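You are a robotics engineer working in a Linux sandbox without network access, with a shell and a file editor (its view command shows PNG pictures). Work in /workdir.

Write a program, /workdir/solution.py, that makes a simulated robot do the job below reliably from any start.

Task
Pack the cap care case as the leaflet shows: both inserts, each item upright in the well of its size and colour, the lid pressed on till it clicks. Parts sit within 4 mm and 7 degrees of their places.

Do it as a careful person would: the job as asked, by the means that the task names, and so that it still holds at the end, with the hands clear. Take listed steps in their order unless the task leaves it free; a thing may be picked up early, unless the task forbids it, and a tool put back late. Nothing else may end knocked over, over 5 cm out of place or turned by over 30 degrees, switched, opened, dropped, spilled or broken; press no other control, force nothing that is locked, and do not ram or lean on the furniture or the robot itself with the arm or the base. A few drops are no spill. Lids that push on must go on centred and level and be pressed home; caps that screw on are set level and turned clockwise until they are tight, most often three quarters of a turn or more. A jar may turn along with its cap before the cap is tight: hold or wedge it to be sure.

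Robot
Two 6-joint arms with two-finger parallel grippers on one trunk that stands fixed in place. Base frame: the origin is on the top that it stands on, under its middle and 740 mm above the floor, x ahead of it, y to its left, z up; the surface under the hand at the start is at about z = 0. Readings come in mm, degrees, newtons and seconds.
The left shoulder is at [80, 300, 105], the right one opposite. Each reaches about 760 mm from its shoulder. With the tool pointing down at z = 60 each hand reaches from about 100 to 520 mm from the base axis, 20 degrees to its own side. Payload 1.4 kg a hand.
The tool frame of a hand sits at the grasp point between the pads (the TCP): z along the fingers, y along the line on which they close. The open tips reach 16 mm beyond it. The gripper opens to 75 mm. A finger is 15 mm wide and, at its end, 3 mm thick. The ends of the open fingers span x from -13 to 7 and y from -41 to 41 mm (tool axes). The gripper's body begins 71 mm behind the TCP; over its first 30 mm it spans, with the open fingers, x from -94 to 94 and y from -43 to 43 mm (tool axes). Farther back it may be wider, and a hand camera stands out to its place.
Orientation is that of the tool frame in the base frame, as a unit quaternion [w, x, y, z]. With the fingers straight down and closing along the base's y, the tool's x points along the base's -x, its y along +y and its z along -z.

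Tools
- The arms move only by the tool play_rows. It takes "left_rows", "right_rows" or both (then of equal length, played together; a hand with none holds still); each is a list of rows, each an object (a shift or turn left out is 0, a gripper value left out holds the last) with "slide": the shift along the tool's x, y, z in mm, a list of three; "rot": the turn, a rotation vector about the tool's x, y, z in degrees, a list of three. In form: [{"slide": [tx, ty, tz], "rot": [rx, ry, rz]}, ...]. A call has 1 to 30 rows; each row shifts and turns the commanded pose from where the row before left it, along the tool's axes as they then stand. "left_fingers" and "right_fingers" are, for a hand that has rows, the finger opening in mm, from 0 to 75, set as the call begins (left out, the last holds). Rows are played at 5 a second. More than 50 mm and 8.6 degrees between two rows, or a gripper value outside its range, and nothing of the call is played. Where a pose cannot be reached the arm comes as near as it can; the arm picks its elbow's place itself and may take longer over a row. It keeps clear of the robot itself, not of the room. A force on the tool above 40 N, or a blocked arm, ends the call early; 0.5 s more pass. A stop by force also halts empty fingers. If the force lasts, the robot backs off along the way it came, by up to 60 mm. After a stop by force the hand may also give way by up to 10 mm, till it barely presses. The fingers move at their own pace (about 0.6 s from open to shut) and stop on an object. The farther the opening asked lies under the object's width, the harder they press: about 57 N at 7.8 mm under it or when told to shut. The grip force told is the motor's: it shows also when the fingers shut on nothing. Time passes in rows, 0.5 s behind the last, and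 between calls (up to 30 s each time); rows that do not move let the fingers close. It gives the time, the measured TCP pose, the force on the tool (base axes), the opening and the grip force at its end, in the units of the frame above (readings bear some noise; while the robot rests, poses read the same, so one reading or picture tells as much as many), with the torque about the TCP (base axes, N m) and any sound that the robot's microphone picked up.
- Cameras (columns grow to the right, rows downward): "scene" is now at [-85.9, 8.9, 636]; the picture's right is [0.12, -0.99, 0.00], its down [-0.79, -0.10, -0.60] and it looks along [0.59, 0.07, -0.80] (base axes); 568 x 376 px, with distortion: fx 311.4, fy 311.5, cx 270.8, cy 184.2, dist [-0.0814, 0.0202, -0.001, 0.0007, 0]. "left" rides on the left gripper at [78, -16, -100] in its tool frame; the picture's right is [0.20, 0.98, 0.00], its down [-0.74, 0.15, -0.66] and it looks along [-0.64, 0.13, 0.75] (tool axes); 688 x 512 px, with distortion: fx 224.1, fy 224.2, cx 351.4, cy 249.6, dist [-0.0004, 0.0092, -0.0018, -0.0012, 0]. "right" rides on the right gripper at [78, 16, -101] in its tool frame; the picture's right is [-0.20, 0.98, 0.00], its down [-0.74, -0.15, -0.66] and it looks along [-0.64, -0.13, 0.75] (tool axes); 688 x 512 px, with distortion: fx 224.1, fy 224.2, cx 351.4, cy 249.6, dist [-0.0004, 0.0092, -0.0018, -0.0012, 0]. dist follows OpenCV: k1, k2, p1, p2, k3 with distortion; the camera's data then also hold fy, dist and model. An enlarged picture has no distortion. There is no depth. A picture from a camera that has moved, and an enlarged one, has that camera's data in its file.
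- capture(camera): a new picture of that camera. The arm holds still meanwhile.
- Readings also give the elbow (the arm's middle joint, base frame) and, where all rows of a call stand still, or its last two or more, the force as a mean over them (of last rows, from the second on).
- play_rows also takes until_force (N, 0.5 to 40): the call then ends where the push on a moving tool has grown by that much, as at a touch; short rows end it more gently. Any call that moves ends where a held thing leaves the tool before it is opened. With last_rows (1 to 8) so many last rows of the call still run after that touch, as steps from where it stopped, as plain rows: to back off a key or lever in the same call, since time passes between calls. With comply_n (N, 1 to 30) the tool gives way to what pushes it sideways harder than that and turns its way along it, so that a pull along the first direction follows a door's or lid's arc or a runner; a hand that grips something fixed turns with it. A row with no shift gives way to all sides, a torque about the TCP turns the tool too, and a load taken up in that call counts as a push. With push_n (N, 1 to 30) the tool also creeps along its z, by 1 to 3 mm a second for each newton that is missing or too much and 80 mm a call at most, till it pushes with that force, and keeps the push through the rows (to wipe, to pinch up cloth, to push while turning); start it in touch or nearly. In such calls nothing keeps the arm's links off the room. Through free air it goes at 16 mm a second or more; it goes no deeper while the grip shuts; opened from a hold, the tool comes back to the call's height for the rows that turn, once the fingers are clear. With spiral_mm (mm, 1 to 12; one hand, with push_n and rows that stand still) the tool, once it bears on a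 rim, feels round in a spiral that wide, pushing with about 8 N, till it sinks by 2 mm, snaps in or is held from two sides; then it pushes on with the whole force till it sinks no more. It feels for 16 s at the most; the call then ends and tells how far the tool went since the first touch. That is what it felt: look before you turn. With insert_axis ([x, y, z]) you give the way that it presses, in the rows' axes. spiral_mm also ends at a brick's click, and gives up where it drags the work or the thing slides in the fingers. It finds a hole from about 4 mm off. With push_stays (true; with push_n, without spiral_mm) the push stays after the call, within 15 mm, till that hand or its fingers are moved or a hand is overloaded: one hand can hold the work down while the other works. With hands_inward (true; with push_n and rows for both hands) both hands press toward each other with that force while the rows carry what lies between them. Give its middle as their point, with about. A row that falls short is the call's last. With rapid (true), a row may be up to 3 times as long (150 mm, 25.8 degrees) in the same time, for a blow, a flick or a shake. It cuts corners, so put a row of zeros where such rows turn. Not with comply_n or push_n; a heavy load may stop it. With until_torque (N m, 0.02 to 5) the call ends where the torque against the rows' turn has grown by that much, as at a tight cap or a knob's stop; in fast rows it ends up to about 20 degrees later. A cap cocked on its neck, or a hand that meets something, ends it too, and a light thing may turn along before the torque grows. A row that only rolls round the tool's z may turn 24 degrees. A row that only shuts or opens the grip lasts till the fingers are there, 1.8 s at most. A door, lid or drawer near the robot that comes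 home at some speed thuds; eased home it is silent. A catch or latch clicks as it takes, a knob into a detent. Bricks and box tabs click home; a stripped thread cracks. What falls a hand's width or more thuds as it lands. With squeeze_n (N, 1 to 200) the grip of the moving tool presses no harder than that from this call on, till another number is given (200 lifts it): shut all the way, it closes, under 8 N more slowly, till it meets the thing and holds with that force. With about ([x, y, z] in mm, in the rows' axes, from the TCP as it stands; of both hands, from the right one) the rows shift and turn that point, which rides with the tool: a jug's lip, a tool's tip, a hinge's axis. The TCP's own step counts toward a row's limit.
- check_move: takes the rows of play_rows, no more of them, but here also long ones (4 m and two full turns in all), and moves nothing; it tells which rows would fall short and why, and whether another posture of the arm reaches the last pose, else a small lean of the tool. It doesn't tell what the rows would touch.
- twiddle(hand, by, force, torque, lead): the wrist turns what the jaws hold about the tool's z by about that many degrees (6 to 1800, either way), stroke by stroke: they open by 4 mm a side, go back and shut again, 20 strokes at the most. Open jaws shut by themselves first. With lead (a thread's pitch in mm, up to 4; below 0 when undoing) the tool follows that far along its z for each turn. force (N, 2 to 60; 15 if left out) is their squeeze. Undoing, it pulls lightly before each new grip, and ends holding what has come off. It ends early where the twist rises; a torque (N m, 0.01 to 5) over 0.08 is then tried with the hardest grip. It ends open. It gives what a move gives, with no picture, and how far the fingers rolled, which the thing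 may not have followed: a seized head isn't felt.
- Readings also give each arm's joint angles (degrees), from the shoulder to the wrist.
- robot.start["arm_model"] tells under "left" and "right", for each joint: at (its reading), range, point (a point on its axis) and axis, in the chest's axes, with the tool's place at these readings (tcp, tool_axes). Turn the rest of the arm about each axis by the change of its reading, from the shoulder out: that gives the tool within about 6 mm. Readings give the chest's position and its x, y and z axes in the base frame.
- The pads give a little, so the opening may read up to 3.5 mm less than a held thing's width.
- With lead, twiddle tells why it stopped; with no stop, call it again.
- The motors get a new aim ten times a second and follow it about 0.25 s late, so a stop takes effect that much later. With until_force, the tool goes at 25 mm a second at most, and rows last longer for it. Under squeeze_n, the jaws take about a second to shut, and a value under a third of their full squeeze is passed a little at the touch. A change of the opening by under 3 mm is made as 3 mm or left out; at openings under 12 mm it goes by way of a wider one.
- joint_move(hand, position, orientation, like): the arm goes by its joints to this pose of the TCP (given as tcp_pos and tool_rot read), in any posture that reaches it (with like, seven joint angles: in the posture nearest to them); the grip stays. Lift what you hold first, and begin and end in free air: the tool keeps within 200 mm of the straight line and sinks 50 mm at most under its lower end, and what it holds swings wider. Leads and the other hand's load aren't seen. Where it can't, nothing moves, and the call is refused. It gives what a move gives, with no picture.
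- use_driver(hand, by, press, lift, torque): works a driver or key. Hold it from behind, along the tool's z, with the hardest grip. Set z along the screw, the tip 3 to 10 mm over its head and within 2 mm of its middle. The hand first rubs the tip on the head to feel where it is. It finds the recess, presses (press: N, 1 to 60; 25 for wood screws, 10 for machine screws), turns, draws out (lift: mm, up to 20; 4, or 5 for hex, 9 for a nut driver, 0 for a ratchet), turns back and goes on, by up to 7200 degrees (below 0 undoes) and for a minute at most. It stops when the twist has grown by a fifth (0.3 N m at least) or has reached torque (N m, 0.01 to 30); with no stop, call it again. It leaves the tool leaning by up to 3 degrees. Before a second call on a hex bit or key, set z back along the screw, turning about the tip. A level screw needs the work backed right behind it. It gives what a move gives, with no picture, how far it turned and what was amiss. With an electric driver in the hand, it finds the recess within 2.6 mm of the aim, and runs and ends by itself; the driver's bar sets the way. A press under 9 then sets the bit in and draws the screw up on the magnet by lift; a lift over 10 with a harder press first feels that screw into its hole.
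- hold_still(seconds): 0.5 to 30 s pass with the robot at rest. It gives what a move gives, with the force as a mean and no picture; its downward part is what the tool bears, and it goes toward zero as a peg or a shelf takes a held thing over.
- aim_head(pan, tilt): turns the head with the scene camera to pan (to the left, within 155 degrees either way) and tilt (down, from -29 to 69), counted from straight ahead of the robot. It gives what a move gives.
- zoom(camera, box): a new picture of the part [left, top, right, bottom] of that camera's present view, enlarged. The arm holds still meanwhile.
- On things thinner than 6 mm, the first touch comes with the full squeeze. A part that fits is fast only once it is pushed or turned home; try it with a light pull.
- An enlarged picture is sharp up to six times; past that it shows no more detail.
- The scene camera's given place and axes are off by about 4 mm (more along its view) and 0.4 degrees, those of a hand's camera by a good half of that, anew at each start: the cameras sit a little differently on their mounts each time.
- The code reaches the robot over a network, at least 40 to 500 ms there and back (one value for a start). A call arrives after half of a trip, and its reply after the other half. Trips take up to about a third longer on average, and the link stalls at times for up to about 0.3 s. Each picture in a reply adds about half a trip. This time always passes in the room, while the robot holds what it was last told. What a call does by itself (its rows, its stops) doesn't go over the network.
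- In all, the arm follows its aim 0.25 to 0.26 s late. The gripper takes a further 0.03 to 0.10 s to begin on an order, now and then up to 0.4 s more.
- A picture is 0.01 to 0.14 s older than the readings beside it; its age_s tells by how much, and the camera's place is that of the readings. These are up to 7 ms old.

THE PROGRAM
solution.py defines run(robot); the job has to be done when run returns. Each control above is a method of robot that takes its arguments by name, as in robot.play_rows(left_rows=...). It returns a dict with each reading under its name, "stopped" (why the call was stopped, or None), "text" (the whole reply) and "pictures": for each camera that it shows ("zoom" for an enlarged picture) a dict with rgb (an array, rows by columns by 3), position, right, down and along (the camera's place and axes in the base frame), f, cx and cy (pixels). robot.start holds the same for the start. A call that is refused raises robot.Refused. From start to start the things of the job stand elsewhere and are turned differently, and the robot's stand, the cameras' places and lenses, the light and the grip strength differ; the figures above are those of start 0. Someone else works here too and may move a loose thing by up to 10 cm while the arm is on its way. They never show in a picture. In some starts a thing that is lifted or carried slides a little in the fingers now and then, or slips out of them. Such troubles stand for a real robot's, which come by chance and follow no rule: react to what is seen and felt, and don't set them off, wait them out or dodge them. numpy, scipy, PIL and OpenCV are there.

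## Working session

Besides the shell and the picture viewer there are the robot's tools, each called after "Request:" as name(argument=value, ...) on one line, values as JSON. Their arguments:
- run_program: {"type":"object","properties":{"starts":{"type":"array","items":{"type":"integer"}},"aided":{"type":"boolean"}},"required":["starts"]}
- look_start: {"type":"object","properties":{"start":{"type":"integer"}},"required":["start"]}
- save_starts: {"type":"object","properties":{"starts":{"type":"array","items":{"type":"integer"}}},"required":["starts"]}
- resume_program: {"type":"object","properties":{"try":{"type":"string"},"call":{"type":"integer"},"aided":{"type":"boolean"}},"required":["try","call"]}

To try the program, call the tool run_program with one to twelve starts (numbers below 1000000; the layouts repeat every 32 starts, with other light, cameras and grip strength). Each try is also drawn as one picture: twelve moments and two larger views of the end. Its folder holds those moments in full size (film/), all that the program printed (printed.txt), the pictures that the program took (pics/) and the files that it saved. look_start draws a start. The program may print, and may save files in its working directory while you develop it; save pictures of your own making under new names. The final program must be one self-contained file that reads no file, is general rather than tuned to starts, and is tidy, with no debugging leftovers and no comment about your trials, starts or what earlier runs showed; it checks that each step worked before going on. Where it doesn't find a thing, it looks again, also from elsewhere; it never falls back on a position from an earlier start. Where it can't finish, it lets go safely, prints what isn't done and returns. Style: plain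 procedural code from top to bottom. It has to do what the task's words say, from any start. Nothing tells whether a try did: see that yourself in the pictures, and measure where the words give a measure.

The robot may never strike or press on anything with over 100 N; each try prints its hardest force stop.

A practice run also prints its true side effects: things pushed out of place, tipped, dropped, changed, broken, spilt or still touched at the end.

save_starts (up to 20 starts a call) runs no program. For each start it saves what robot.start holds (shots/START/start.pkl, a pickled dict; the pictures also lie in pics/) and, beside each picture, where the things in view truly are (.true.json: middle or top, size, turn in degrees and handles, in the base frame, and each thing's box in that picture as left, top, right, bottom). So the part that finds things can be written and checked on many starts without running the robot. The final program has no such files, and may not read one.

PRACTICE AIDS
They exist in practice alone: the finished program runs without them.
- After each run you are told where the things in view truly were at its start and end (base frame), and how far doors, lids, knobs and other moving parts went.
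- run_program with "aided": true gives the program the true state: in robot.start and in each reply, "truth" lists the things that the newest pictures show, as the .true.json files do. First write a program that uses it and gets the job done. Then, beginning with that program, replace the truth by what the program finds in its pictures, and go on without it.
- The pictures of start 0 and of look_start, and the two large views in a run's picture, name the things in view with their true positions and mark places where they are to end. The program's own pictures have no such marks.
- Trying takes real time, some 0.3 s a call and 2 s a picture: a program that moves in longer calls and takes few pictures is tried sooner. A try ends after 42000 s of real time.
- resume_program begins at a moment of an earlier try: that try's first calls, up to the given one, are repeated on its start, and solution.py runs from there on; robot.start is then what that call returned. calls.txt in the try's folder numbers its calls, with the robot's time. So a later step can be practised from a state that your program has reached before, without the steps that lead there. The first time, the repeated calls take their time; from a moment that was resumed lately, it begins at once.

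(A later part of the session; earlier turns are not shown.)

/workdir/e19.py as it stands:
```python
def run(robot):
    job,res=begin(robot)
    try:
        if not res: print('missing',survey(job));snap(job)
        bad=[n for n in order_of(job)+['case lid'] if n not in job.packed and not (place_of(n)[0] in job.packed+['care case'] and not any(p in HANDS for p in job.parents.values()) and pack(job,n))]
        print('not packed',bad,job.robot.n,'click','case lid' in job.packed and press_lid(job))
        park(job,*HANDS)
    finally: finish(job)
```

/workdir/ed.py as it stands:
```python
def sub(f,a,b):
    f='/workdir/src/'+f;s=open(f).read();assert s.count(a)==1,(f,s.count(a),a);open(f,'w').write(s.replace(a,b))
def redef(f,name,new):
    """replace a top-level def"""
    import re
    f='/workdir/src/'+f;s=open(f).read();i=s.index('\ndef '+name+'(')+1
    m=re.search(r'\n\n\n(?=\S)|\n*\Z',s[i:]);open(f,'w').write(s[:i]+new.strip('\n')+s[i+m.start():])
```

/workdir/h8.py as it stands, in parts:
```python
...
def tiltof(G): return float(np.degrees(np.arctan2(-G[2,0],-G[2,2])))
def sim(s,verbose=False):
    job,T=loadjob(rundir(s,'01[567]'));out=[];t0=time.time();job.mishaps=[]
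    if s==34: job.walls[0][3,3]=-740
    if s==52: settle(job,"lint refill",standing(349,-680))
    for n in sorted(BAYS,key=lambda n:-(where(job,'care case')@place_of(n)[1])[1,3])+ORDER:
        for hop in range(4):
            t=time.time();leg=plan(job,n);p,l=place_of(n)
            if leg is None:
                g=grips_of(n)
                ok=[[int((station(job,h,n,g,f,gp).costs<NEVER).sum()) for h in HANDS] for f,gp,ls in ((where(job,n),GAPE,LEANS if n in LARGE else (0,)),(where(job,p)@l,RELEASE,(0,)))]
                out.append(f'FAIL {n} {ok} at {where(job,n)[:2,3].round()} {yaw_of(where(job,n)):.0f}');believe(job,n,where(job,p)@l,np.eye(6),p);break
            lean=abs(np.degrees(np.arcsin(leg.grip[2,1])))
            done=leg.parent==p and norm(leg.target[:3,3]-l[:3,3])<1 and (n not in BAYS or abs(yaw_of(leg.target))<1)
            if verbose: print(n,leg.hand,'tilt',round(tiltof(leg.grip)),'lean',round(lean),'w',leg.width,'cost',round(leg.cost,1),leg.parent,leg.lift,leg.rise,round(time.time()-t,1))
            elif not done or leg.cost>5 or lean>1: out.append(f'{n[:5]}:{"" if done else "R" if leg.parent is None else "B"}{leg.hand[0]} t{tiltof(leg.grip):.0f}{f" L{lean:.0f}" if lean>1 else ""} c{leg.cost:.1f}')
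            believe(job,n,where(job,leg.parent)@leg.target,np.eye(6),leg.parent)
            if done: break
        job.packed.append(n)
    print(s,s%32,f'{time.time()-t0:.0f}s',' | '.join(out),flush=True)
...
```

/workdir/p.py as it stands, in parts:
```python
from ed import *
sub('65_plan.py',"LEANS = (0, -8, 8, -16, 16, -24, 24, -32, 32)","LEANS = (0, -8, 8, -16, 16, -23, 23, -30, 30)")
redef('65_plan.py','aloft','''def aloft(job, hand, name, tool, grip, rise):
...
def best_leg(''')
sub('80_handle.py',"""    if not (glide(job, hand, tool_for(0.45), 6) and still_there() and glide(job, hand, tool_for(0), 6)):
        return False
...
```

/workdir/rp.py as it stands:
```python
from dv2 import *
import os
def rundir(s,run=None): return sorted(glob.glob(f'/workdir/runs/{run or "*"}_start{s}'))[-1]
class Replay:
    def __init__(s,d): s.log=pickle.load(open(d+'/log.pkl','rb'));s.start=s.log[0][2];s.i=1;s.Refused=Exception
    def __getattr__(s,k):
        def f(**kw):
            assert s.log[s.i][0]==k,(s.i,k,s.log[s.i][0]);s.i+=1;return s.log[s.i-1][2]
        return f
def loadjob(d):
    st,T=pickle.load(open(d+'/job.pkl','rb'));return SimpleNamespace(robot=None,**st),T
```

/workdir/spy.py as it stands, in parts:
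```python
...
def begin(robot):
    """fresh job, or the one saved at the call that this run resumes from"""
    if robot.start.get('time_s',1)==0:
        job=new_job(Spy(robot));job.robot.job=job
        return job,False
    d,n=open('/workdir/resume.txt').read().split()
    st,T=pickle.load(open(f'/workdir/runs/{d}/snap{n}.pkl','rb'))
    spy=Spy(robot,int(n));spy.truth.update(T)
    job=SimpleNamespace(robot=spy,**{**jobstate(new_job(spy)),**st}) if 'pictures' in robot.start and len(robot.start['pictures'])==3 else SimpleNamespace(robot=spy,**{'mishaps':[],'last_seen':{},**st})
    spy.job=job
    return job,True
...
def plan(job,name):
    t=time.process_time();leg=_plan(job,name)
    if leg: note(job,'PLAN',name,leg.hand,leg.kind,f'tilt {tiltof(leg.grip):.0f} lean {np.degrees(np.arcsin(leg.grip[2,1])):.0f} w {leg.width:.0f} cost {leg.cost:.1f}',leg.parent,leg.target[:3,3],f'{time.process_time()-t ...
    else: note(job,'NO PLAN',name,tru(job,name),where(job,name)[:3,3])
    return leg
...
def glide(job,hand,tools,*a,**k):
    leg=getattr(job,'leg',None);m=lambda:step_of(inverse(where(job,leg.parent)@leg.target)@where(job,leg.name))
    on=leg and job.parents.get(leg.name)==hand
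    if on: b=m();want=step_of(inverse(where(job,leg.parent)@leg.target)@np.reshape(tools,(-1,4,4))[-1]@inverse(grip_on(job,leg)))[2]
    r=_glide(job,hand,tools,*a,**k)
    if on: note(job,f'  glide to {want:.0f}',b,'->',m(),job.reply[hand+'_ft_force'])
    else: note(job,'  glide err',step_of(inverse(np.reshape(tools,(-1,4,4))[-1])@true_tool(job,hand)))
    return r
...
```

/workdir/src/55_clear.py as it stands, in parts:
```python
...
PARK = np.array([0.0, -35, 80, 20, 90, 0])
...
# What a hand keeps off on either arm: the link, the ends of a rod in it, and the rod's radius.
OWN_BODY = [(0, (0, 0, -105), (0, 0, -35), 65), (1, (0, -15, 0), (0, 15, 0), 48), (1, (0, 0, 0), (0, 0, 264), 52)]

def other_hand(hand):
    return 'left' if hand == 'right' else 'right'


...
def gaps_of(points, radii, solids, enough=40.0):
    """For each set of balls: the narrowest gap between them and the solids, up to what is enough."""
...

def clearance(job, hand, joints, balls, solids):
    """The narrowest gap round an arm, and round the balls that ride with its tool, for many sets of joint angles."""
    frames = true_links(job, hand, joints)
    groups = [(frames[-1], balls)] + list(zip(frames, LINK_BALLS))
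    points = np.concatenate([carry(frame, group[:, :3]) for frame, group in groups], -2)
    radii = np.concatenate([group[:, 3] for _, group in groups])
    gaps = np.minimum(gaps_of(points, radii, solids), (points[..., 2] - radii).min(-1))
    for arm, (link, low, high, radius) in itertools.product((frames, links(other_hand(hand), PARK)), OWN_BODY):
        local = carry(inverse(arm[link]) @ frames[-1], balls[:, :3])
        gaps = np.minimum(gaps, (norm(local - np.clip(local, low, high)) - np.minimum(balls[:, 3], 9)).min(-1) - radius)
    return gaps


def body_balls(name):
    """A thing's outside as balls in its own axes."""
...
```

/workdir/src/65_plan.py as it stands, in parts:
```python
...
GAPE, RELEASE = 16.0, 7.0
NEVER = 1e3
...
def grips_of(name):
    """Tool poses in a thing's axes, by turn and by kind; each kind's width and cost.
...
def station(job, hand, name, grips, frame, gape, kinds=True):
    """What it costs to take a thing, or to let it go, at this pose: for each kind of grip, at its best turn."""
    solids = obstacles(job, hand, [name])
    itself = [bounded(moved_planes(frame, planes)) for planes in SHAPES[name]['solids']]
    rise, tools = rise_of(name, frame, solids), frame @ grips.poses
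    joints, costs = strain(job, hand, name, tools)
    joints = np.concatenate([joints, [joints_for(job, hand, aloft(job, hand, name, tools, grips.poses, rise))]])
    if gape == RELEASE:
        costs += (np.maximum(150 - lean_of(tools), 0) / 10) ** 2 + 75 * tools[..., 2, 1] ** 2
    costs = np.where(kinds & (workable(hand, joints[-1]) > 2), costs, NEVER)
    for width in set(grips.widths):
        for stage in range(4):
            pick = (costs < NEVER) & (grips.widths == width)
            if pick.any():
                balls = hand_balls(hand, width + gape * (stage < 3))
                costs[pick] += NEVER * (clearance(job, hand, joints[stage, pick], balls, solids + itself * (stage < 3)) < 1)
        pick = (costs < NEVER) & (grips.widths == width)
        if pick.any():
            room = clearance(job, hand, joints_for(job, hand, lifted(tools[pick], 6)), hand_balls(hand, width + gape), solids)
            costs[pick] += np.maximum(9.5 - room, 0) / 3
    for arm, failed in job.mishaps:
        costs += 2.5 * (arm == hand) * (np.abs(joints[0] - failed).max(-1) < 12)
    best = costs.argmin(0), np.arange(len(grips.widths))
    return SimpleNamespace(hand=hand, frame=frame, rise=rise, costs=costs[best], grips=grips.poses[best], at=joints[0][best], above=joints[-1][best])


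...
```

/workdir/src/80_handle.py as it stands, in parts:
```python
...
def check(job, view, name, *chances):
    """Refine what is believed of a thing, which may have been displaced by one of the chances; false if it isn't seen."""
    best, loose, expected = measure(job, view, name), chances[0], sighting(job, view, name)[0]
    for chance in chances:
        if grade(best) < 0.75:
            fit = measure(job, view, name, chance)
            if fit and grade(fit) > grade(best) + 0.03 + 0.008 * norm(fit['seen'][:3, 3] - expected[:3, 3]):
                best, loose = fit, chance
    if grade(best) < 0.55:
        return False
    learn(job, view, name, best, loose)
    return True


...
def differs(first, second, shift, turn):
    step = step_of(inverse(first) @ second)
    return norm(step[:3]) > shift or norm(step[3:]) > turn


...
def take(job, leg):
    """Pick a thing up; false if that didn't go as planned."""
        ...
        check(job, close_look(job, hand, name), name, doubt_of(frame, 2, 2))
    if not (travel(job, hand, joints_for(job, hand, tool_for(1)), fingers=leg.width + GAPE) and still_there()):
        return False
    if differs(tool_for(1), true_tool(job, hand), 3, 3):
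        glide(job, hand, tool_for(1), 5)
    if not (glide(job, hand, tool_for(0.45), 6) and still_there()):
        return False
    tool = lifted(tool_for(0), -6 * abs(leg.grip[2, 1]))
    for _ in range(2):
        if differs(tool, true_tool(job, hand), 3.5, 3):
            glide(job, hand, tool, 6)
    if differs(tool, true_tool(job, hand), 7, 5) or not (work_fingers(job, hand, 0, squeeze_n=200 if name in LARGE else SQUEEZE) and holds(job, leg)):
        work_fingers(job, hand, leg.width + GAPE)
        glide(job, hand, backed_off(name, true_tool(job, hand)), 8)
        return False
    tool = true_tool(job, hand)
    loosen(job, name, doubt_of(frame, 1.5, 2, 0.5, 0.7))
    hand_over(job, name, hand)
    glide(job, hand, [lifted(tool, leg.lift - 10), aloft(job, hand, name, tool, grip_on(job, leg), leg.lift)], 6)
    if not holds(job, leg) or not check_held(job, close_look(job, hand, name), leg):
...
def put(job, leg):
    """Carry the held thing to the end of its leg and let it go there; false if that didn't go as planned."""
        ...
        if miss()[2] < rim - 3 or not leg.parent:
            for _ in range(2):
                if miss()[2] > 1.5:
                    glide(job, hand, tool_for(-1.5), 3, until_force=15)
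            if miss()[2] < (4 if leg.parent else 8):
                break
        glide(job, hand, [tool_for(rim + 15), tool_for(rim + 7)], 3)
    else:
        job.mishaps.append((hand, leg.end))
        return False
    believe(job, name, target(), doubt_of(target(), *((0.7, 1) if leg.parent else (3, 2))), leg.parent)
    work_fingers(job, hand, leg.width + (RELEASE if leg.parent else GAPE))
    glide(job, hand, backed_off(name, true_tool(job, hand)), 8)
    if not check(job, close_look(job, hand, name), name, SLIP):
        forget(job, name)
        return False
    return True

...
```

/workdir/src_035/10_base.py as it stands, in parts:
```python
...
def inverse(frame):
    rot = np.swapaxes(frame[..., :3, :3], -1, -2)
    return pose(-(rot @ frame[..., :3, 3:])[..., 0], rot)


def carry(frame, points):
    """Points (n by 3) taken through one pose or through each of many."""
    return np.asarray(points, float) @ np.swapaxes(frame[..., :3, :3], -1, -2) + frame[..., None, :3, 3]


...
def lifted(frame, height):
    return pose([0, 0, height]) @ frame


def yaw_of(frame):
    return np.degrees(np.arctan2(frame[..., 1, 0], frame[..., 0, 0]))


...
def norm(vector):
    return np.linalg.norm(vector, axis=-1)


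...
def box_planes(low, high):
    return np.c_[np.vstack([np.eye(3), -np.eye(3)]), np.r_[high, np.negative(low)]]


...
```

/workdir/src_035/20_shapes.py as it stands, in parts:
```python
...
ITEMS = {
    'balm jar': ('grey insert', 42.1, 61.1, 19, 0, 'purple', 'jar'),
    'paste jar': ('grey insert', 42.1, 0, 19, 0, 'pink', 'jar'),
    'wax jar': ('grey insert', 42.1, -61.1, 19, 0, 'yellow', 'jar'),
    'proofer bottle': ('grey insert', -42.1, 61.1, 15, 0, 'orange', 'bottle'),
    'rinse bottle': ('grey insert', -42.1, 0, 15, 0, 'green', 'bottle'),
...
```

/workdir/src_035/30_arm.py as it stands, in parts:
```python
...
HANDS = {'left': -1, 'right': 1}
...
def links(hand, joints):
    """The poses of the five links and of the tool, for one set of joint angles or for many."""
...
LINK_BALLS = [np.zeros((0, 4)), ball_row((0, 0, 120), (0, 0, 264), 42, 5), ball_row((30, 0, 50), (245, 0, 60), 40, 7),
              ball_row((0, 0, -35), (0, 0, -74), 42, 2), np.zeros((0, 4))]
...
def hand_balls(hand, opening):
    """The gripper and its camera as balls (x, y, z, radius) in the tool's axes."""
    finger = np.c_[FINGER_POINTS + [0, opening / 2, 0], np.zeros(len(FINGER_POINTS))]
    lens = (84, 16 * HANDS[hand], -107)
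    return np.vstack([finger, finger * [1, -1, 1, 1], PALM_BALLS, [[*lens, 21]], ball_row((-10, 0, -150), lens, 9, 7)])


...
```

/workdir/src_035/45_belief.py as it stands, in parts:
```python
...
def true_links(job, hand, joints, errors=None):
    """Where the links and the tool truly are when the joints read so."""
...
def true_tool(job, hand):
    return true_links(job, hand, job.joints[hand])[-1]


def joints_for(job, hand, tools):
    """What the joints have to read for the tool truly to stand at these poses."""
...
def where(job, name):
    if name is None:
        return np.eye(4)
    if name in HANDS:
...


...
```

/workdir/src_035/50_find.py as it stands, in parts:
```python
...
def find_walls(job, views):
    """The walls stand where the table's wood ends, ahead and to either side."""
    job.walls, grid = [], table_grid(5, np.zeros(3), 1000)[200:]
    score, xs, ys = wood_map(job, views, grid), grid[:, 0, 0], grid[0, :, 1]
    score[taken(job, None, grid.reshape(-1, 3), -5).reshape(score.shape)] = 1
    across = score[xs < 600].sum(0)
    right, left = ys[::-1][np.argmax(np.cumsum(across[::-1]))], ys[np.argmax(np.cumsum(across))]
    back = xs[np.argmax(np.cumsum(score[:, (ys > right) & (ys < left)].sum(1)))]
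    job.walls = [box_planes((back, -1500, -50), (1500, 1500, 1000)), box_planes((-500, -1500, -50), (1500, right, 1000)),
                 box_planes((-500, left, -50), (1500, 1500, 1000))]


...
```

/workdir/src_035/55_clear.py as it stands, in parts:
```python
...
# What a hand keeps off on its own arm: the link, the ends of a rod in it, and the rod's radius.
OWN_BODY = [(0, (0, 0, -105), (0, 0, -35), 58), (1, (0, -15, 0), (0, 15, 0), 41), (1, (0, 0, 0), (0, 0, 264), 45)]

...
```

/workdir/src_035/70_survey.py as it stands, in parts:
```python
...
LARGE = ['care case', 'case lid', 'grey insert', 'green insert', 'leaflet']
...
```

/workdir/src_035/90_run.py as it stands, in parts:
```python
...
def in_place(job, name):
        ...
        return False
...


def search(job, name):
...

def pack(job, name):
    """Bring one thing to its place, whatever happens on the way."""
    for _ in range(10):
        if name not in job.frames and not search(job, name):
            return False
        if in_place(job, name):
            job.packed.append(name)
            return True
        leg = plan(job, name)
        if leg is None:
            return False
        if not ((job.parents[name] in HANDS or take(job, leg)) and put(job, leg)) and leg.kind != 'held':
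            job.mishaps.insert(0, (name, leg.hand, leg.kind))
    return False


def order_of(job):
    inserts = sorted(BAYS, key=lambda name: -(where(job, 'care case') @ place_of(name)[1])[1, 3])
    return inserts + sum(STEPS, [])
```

```bash
cd /workdir; cat > /tmp/e.py <<'EOF'
import sys;sys.path.insert(0,'/workdir')
from ed import *
sub('80_handle.py',"""    for _ in range(2):
        if differs(tool, true_tool(job, hand), 3.5, 3):
            glide(job, hand, tool, 6)
    if differs(tool, true_tool(job, hand), 7, 5) or not (""","""    for tolerance in (3.5, 4.5, 6):
        if differs(tool, true_tool(job, hand), tolerance, 3):
            glide(job, hand, tool, 6)
    if differs(tool, true_tool(job, hand), 8, 5) or not (""")
redef('90_run.py','pack','''
def pack(job, name):
    """Bring one thing to its place, whatever happens on the way."""
    job.mishaps = []
    for _ in range(12):
        if name not in job.frames and not search(job, name):
            return False
        if in_place(job, name):
            job.packed.append(name)
            return True
        leg = plan(job, name)
        if leg is None:
            return False
        if job.parents[name] not in HANDS and not take(job, leg):
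            job.mishaps += [(leg.hand, leg.start)] * (job.parents.get(name, leg.hand) != leg.hand)
        elif not put(job, leg) and job.parents.get(name) == leg.hand:
            job.mishaps.append((leg.hand, leg.end))
    return False
''')
sub('80_handle.py',"""        job.mishaps.append((hand, leg.end))
        return False""","""        return False""")
EOF
python3 /tmp/e.py; sed -i "s/leg.hand,leg.kind,/leg.hand,'held' if leg.start is None else '',/" spy.py; ./build.sh spy.py e19.py; export OMP_NUM_THREADS=1; (timeout 570 python3 h8.py $(seq 32 47) > /tmp/a.txt 2>&1 &  timeout 570 python3 h8.py $(seq 48 63) > /tmp/b.txt 2>&1; wait); cat /tmp/a.txt /tmp/b.txt | cut -c1-330
```

```text
32 0 15s grey :Br t24 c0.8 | case :Rl t8 L23 c4.9
33 1 12s grey :r t31 L8 c3.2
34 2 13s FAIL balm jar [[0, 0], [20, 24]] at [151. 300.] 0 | case :l t24 L8 c4.0
35 3 17s case :l t31 L8 c3.4
36 4 9s case :l t31 L8 c5.6
37 5 12s 
38 6 13s grey :r t38 L8 c4.3 | case :Rl t50 L16 c4.9
39 7 12s 
40 8 11s case :l t38 L8 c4.6
41 9 10s grey :r t31 L8 c3.1 | suede:r t44 c5.6
42 10 18s green:r t50 c10.5 | grey :Rr t24 c1.2 | lint :Rr t-0 c0.1 | case :Rl t44 L8 c2.7
43 11 10s FAIL green insert [[0, 12], [5, 45]] at [ 571. -655.] 77
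44 12 17s green:Rr t44 L16 c3.6 | grey :Rr t16 L16 c2.9 | case :Rl t8 L16 c2.8
45 13 26s green:Rr t50 L23 c6.8 | case :Rl t-0 L16 c2.8
46 14 13s case :Rl t-12 L8 c2.5
47 15 12s green:Rr t50 L8 c3.2
48 16 15s grey :Br t24 c0.9 | green:Rr t31 c1.1 | suede:r t-12 c5.0 | case :Rl t44 L8 c2.2
49 17 11s 
50 18 15s grey :Rr t31 c0.6 | case :Rl t8 L30 c7.9
51 19 17s 
52 20 11s case :l t38 L8 c4.9
53 21 14s green:Rr t50 L16 c5.6 | case :Rr t50 c1.8
54 22 12s stain:r t44 c5.7 | case :l t24 L8 c4.7
55 23 13s 
56 24 12s green:r t44 L8 c5.7 | case :Rl t-12 L8 c2.3
57 25 12s green:Rr t50 L8 c2.8 | case :Rl t24 c0.9
58 26 10s 
59 27 15s 
60 28 12s stain:Rr t-38 c4.3
61 29 13s 
62 30 24s green:Rr t31 c0.6 | grey :Rr t24 c0.4 | stain:Rr t-0 c0.6 | felt :Rr t16 c2.4 | lint :Rr t-22 c1.6 | case :l t31 L8 c3.6
63 31 11s green:r t16 L8 c2.7 | case :l t16 L8 c3.8
```

```bash
cd /workdir; grep -E 'STOP|TEXT|PLAN' runs/035_start71/notes.txt | grep -A12 'PLAN sweat' | cut -c1-260 | head -16; grep -E 'STOP|TEXT|PLAN|take|TAKE' runs/030_start34/notes.txt | cut -c1-200 | head
```

```text
[261] PLAN sweatband tape right 3 tilt -12 lean 0 w 40 cost 1.5 green insert [ 0.3 61.1 -0. ] 1s ([-9.0, -231.0, 21.0], 159.0, 0) [  -9.  -229.9    0. ]
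[264] TEXT right hand out of reach, approached as far as the arm can: row 7 (row 7: the arm would meet the robot's body; short by 5.0 mm and 2.0 degrees)
[266] TEXT right hand out of reach, approached as far as the arm can: row 1 (row 1: the arm would meet the robot's body; short by 4.0 mm and 1.0 degrees)
[267] TEXT right hand out of reach, approached as far as the arm can: row 1 (row 1: the arm would meet the robot's body; short by 3.0 mm and 0.0 degrees)
[269] TEXT right hand out of reach, approached as far as the arm can: row 1 (row 1: the arm would meet the robot's body; short by 6.0 mm and 0.0 degrees)
[270] TEXT right hand out of reach, approached as far as the arm can: row 3 (row 3: the arm would meet the robot's body; short by 6.0 mm and 0.0 degrees)
[272] TEXT right hand out of reach, approached as far as the arm can: row 1 (row 1: the arm would meet the robot's body; short by 6.0 mm and 0.0 degrees)
[272] PLAN sweatband tape left 9 tilt 38 lean 0 w 40 cost 2.0 green insert [ 0.3 61.1  0. ] 2s ([-9.0, -231.0, 21.0], 159.0, 0) [  -8.9 -229.9    0. ]
[278] TEXT left hand out of reach, approached as far as the arm can: row 2 (row 2: the arm would meet the other arm; short by 3.0 mm and 0.0 degrees)
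[279] TEXT left hand out of reach, approached as far as the arm can: row 1 (row 1: the arm would meet the other arm; short by 5.0 mm and 0.0 degrees)
[281] TEXT left hand out of reach, approached as far as the arm can: row 1 (row 1: the arm would meet the other arm; short by 5.0 mm and 0.0 degrees)
[282] TEXT left hand out of reach, approached as far as the arm can: row 1 (row 1: the arm would meet the other arm; short by 4.0 mm and 0.0 degrees)
[284] TEXT left hand out of reach, approached as far as the arm can: row 1 (row 1: the arm would meet the other arm; short by 7.0 mm and 0.0 degrees)
[284] PLAN sweatband tape right 2 tilt -22 lean 0 w 40 cost 2.4 green insert [ 0.3 61.1 -0. ] 2s ([-9.0, -231.0, 21.0], 159.0, 0) [  -8.9 -229.9   -0. ]
[290] TEXT right hand out of reach, approached as far as the arm can: row 3 (row 3: the arm would meet the robot's body; short by 3.0 mm and 0.0 degrees)
[292] TEXT right hand out of reach, approached as far as the arm can: row 1 (row 1: the arm would meet the robot's body; short by 6.0 mm and 0.0 degrees)
```

```bash
cd /workdir; cat > h9.py <<'EOF'
from h8 import *
import dv2
G=station.__globals__
job,T=loadjob(rundir(34,'01[567]'));job.mishaps=[];job.walls[0][3,3]=-740
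n='balm jar';g=grips_of(n)
for d in (0,-2,-4,-7,-10):
    G['OWN_BODY']=[(0, (0, 0, -105), (0, 0, -35), 65+d), (1, (0, -15, 0), (0, 15, 0), 48+d), (1, (0, 0, 0), (0, 0, 264), 52+d)]
    s=station(job,'left',n,g,where(job,n),GAPE)
    print(d,[(round(tiltof(s.grips[k])),round(s.costs[k],1),s.at[k].round().tolist()) for k in np.argsort(s.costs)[:3] if s.costs[k]<NEVER])
for m in job.frames:
    if norm(where(job,m)[:2,3]-where(job,n)[:2,3])<200: print(m,where(job,m)[:2,3].round())
job,T=loadjob(rundir(43,'01[567]'));job.mishaps=[]
for m in LARGE[:4]: print(m,where(job,m)[:2,3].round(),yaw_of(where(job,m)))
print([w[3,3] if i==0 else w[1,3] if i==1 else w[4,3] for i,w in enumerate(job.walls)])
n='green insert';g=grips_of(n)
s=station(job,'right',n,g,where(job,n),GAPE)
print([(round(tiltof(s.grips[k])),round(np.degrees(np.arcsin(s.grips[k][2,1]))),round(s.costs[k],1),s.at[k].round().tolist()) for k in np.argsort(s.costs)[:12] if s.costs[k]<NEVER])
EOF
OMP_NUM_THREADS=1 python3 h9.py
```

```text
0 []
-2 []
-4 [(-12, np.float64(2.2), [-13.0, -18.0, 142.0, 66.0, 88.0, 14.0]), (-12, np.float64(2.2), [-13.0, -18.0, 141.0, 68.0, 88.0, 14.0]), (-22, np.float64(3.1), [-16.0, -6.0, 138.0, 69.0, 86.0, 11.0])]
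-7 [(-12, np.float64(1.2), [-13.0, -18.0, 142.0, 66.0, 88.0, 14.0]), (-12, np.float64(1.2), [-13.0, -18.0, 141.0, 68.0, 88.0, 14.0]), (-22, np.float64(2.1), [-16.0, -6.0, 138.0, 69.0, 86.0, 11.0])]
-10 [(-12, np.float64(0.2), [-13.0, -18.0, 142.0, 66.0, 88.0, 14.0]), (-12, np.float64(0.2), [-13.0, -18.0, 141.0, 68.0, 88.0, 14.0]), (-22, np.float64(1.1), [-16.0, -6.0, 138.0, 69.0, 86.0, 11.0])]
balm jar [151. 300.]
paste jar [ 68. 152.]
wax jar [302. 319.]
rinse bottle [279. 228.]
care case [ 392. -118.] -88.55127760157099
case lid [553. 262.] 59.48696548231048
grey insert [ 501. -468.] -92.64365210514859
green insert [ 571. -655.] 77.36096813592867
[np.float64(-735.0), np.float64(-735.0), np.float64(-990.0)]
[(44, -16, np.float64(0.0), [-35.0, 56.0, 53.0, 29.0, 86.0, -22.0]), (44, -23, np.float64(0.1), [-33.0, 53.0, 60.0, 23.0, 92.0, -25.0]), (50, -23, np.float64(0.1), [-34.0, 49.0, 70.0, 11.0, 88.0, -26.0]), (50, -16, np.float64(0.1), [-36.0, 51.0, 66.0, 17.0, 83.0, -22.0]), (50, -30, np.float64(0.1), [-32.0, 48.0, 75.0, 6.0, 93.0, -30.0]), (38, -23, np.float64(0.1), [-32.0, 60.0, 45.0, 37.0, 95.0, -24.0]), (44, -30, np.float64(0.1), [-31.0, 52.0, 65.0, 17.0, 98.0, -29.0]), (50, -8, np.float64(0.1), [-38.0, 54.0, 60.0, 22.0, 76.0, -17.0]), (38, -30, np.float64(0.1), [-30.0, 57.0, 52.0, 30.0, 101.0, -27.0]), (44, -8, np.float64(0.1), [-37.0, 60.0, 45.0, 37.0, 79.0, -18.0]), (50, 0, np.float64(0.2), [-40.0, 57.0, 53.0, 28.0, 70.0, -13.0]), (50, 8, np.float64(0.5), [-42.0, 61.0, 45.0, 34.0, 63.0, -9.0])]
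```

Request:
look_start(start=43)

```text
time_s: 0.0
left_tcp_pos: [398.5, 296.5, 112.7]
left_tool_rot: [-0.009, 0.0, 1.0, -0.002]
left_ft_force: [0.0, 0.2, -0.2]
left_moment: [-0.04, -0.04, 0.0]
left_opening: 75.0
left_finger_force: 0.1
left_joint angles: [0.4, 25.8, 0.0, 75.9, 79.4, 89.7, 0.4]
left_elbow: [195.0, 299.0, 342.9]
right_tcp_pos: [159.9, -540.0, 125.9]
right_tool_rot: [-0.003, 0.002, 1.0, -0.005]
right_ft_force: [0.2, 0.7, 0.3]
right_moment: [0.03, -0.02, -0.01]
right_opening: 75.0
right_finger_force: 0.1
right_joint angles: [-58.7, 1.4, 0.0, 103.1, 75.2, 90.6, -58.5]
right_elbow: [74.0, -322.1, 369.0]
chest position: [0.1, -0.1, 105.1]
chest axes: [[1.0, 0.0, 0.0], [0.0, 1.0, 0.0], [0.0, 0.0, 1.0]]
head pan, tilt: [-11.5, 55.3]
pictures: runs/036_start43/pics/000_scene.png, runs/036_start43/pics/000_right.png, runs/036_start43/pics/000_left.png
```

View /workdir/runs/036_start43/pics/000_right.png

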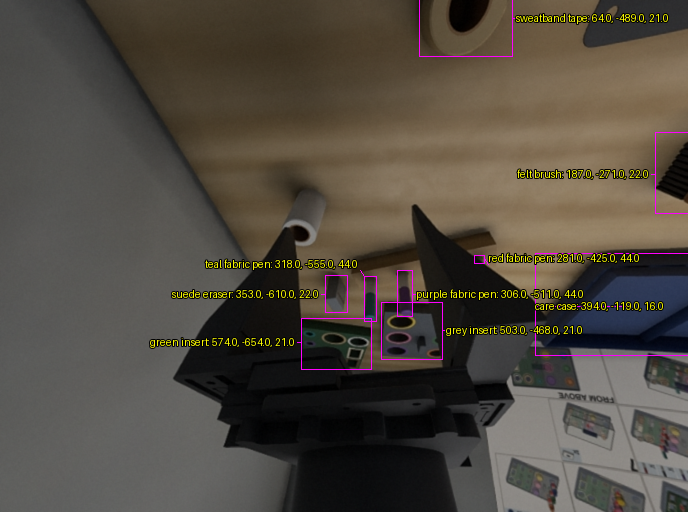

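```bash
cd /workdir; cat > h9.py <<'EOF'
from h8 import *
for s in range(32,64):
    job,T=loadjob(rundir(s,'01[567]'))
    P=np.vstack([carry(where(job,n),body_balls(n)[:,:3]) for n in job.frames if n in ITEMS or n in LARGE[1:4]])
    print(s%32,[int(v) for v in (-job.walls[0][3,3],job.walls[1][1,3],-job.walls[2][4,3],P[:,0].max(),P[:,1].min(),P[:,1].max())],end='; ')
EOF
OMP_NUM_THREADS=1 python3 h9.py
```

```text
(no output)
```

```bash
cd /workdir; cat > /tmp/e.py <<'EOF'
import sys;sys.path.insert(0,'/workdir')
from ed import *
sub('50_find.py',"""    job.walls = [box_planes((back,""","""    for name in set(job.frames) - {'leaflet', 'pen rack'}:
        x, y, _ = carry(where(job, name), body_balls(name)[:, :3]).T
        back, right, left = max(back, x.max() + 6), min(right, y.min() - 6), max(left, y.max() + 6)
    job.walls = [box_planes((back,""")
sub('55_clear.py',"(0, 0, -35), 65), (1, (0, -15, 0), (0, 15, 0), 48), (1, (0, 0, 0), (0, 0, 264), 52)]","(0, 0, -35), 58), (1, (0, -15, 0), (0, 15, 0), 41), (1, (0, 0, 0), (0, 0, 264), 45)]")
redef('55_clear.py','clearance','''
def body_gap(hand, frames, balls):
    """The gap between the robot itself and the balls that ride with the tool, for many poses of the arm's links."""
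    gaps = []
    for arm, (link, low, high, radius) in itertools.product((frames, links(other_hand(hand), PARK)), OWN_BODY):
        local = carry(inverse(arm[link]) @ frames[-1], balls[:, :3])
        gaps.append((norm(local - np.clip(local, low, high)) - np.minimum(balls[:, 3], 9)).min(-1) - radius)
    return np.min(gaps, 0)


def clearance(job, hand, joints, balls, solids):
    """The narrowest gap round an arm, and round the balls that ride with its tool, for many sets of joint angles."""
    frames = true_links(job, hand, joints)
    groups = [(frames[-1], balls)] + list(zip(frames, LINK_BALLS))
    points = np.concatenate([carry(frame, group[:, :3]) for frame, group in groups], -2)
    radii = np.concatenate([group[:, 3] for _, group in groups])
    return np.min([gaps_of(points, radii, solids), (points[..., 2] - radii).min(-1), body_gap(hand, frames, balls)], 0)
''')
sub('65_plan.py',"""            room = clearance(job, hand, joints_for(job, hand, lifted(tools[pick], 6)), hand_balls(hand, width + gape), solids)
            costs[pick] += np.maximum(9.5 - room, 0) / 3
""","""            balls = hand_balls(hand, width + gape)
            room = clearance(job, hand, joints_for(job, hand, lifted(tools[pick], 6)), balls, solids)
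            elbow_room = body_gap(hand, links(hand, joints[:, pick]), balls).min(0)
            costs[pick] += np.maximum(9.5 - room, 0) / 3 + np.maximum(16 - elbow_room, 0) / 2
""")
EOF
python3 /tmp/e.py; ./build.sh spy.py e19.py; sed -i 's/    if s==34: job.walls\[0\]\[3,3\]=-740/    job.walls[0][3,3]=-740;job.walls[1][1,3]-=10*(s in(43,45))/' h8.py; export OMP_NUM_THREADS=1; for s in 34 39; do python3 h8.py $s | grep -E 'balm|tape|FAIL'; done;  python3 h8.py 43 57
```

```text
balm jar left tilt -30 lean 0 w 38 cost 9.5 grey insert 22.0 33.0 3.0
sweatband tape right tilt 0 lean 0 w 40 cost 0.1 green insert 22.0 33.0 0.6
balm jar left tilt 0 lean 0 w 38 cost 0.0 grey insert 22.0 33.0 1.0
sweatband tape left tilt -30 lean 0 w 40 cost 4.3 green insert 22.0 33.0 1.0
43 11 15s green:Rr t38 L23 c5.5
57 25 14s green:Rr t50 L8 c2.8 | case :Rl t24 c0.9
```

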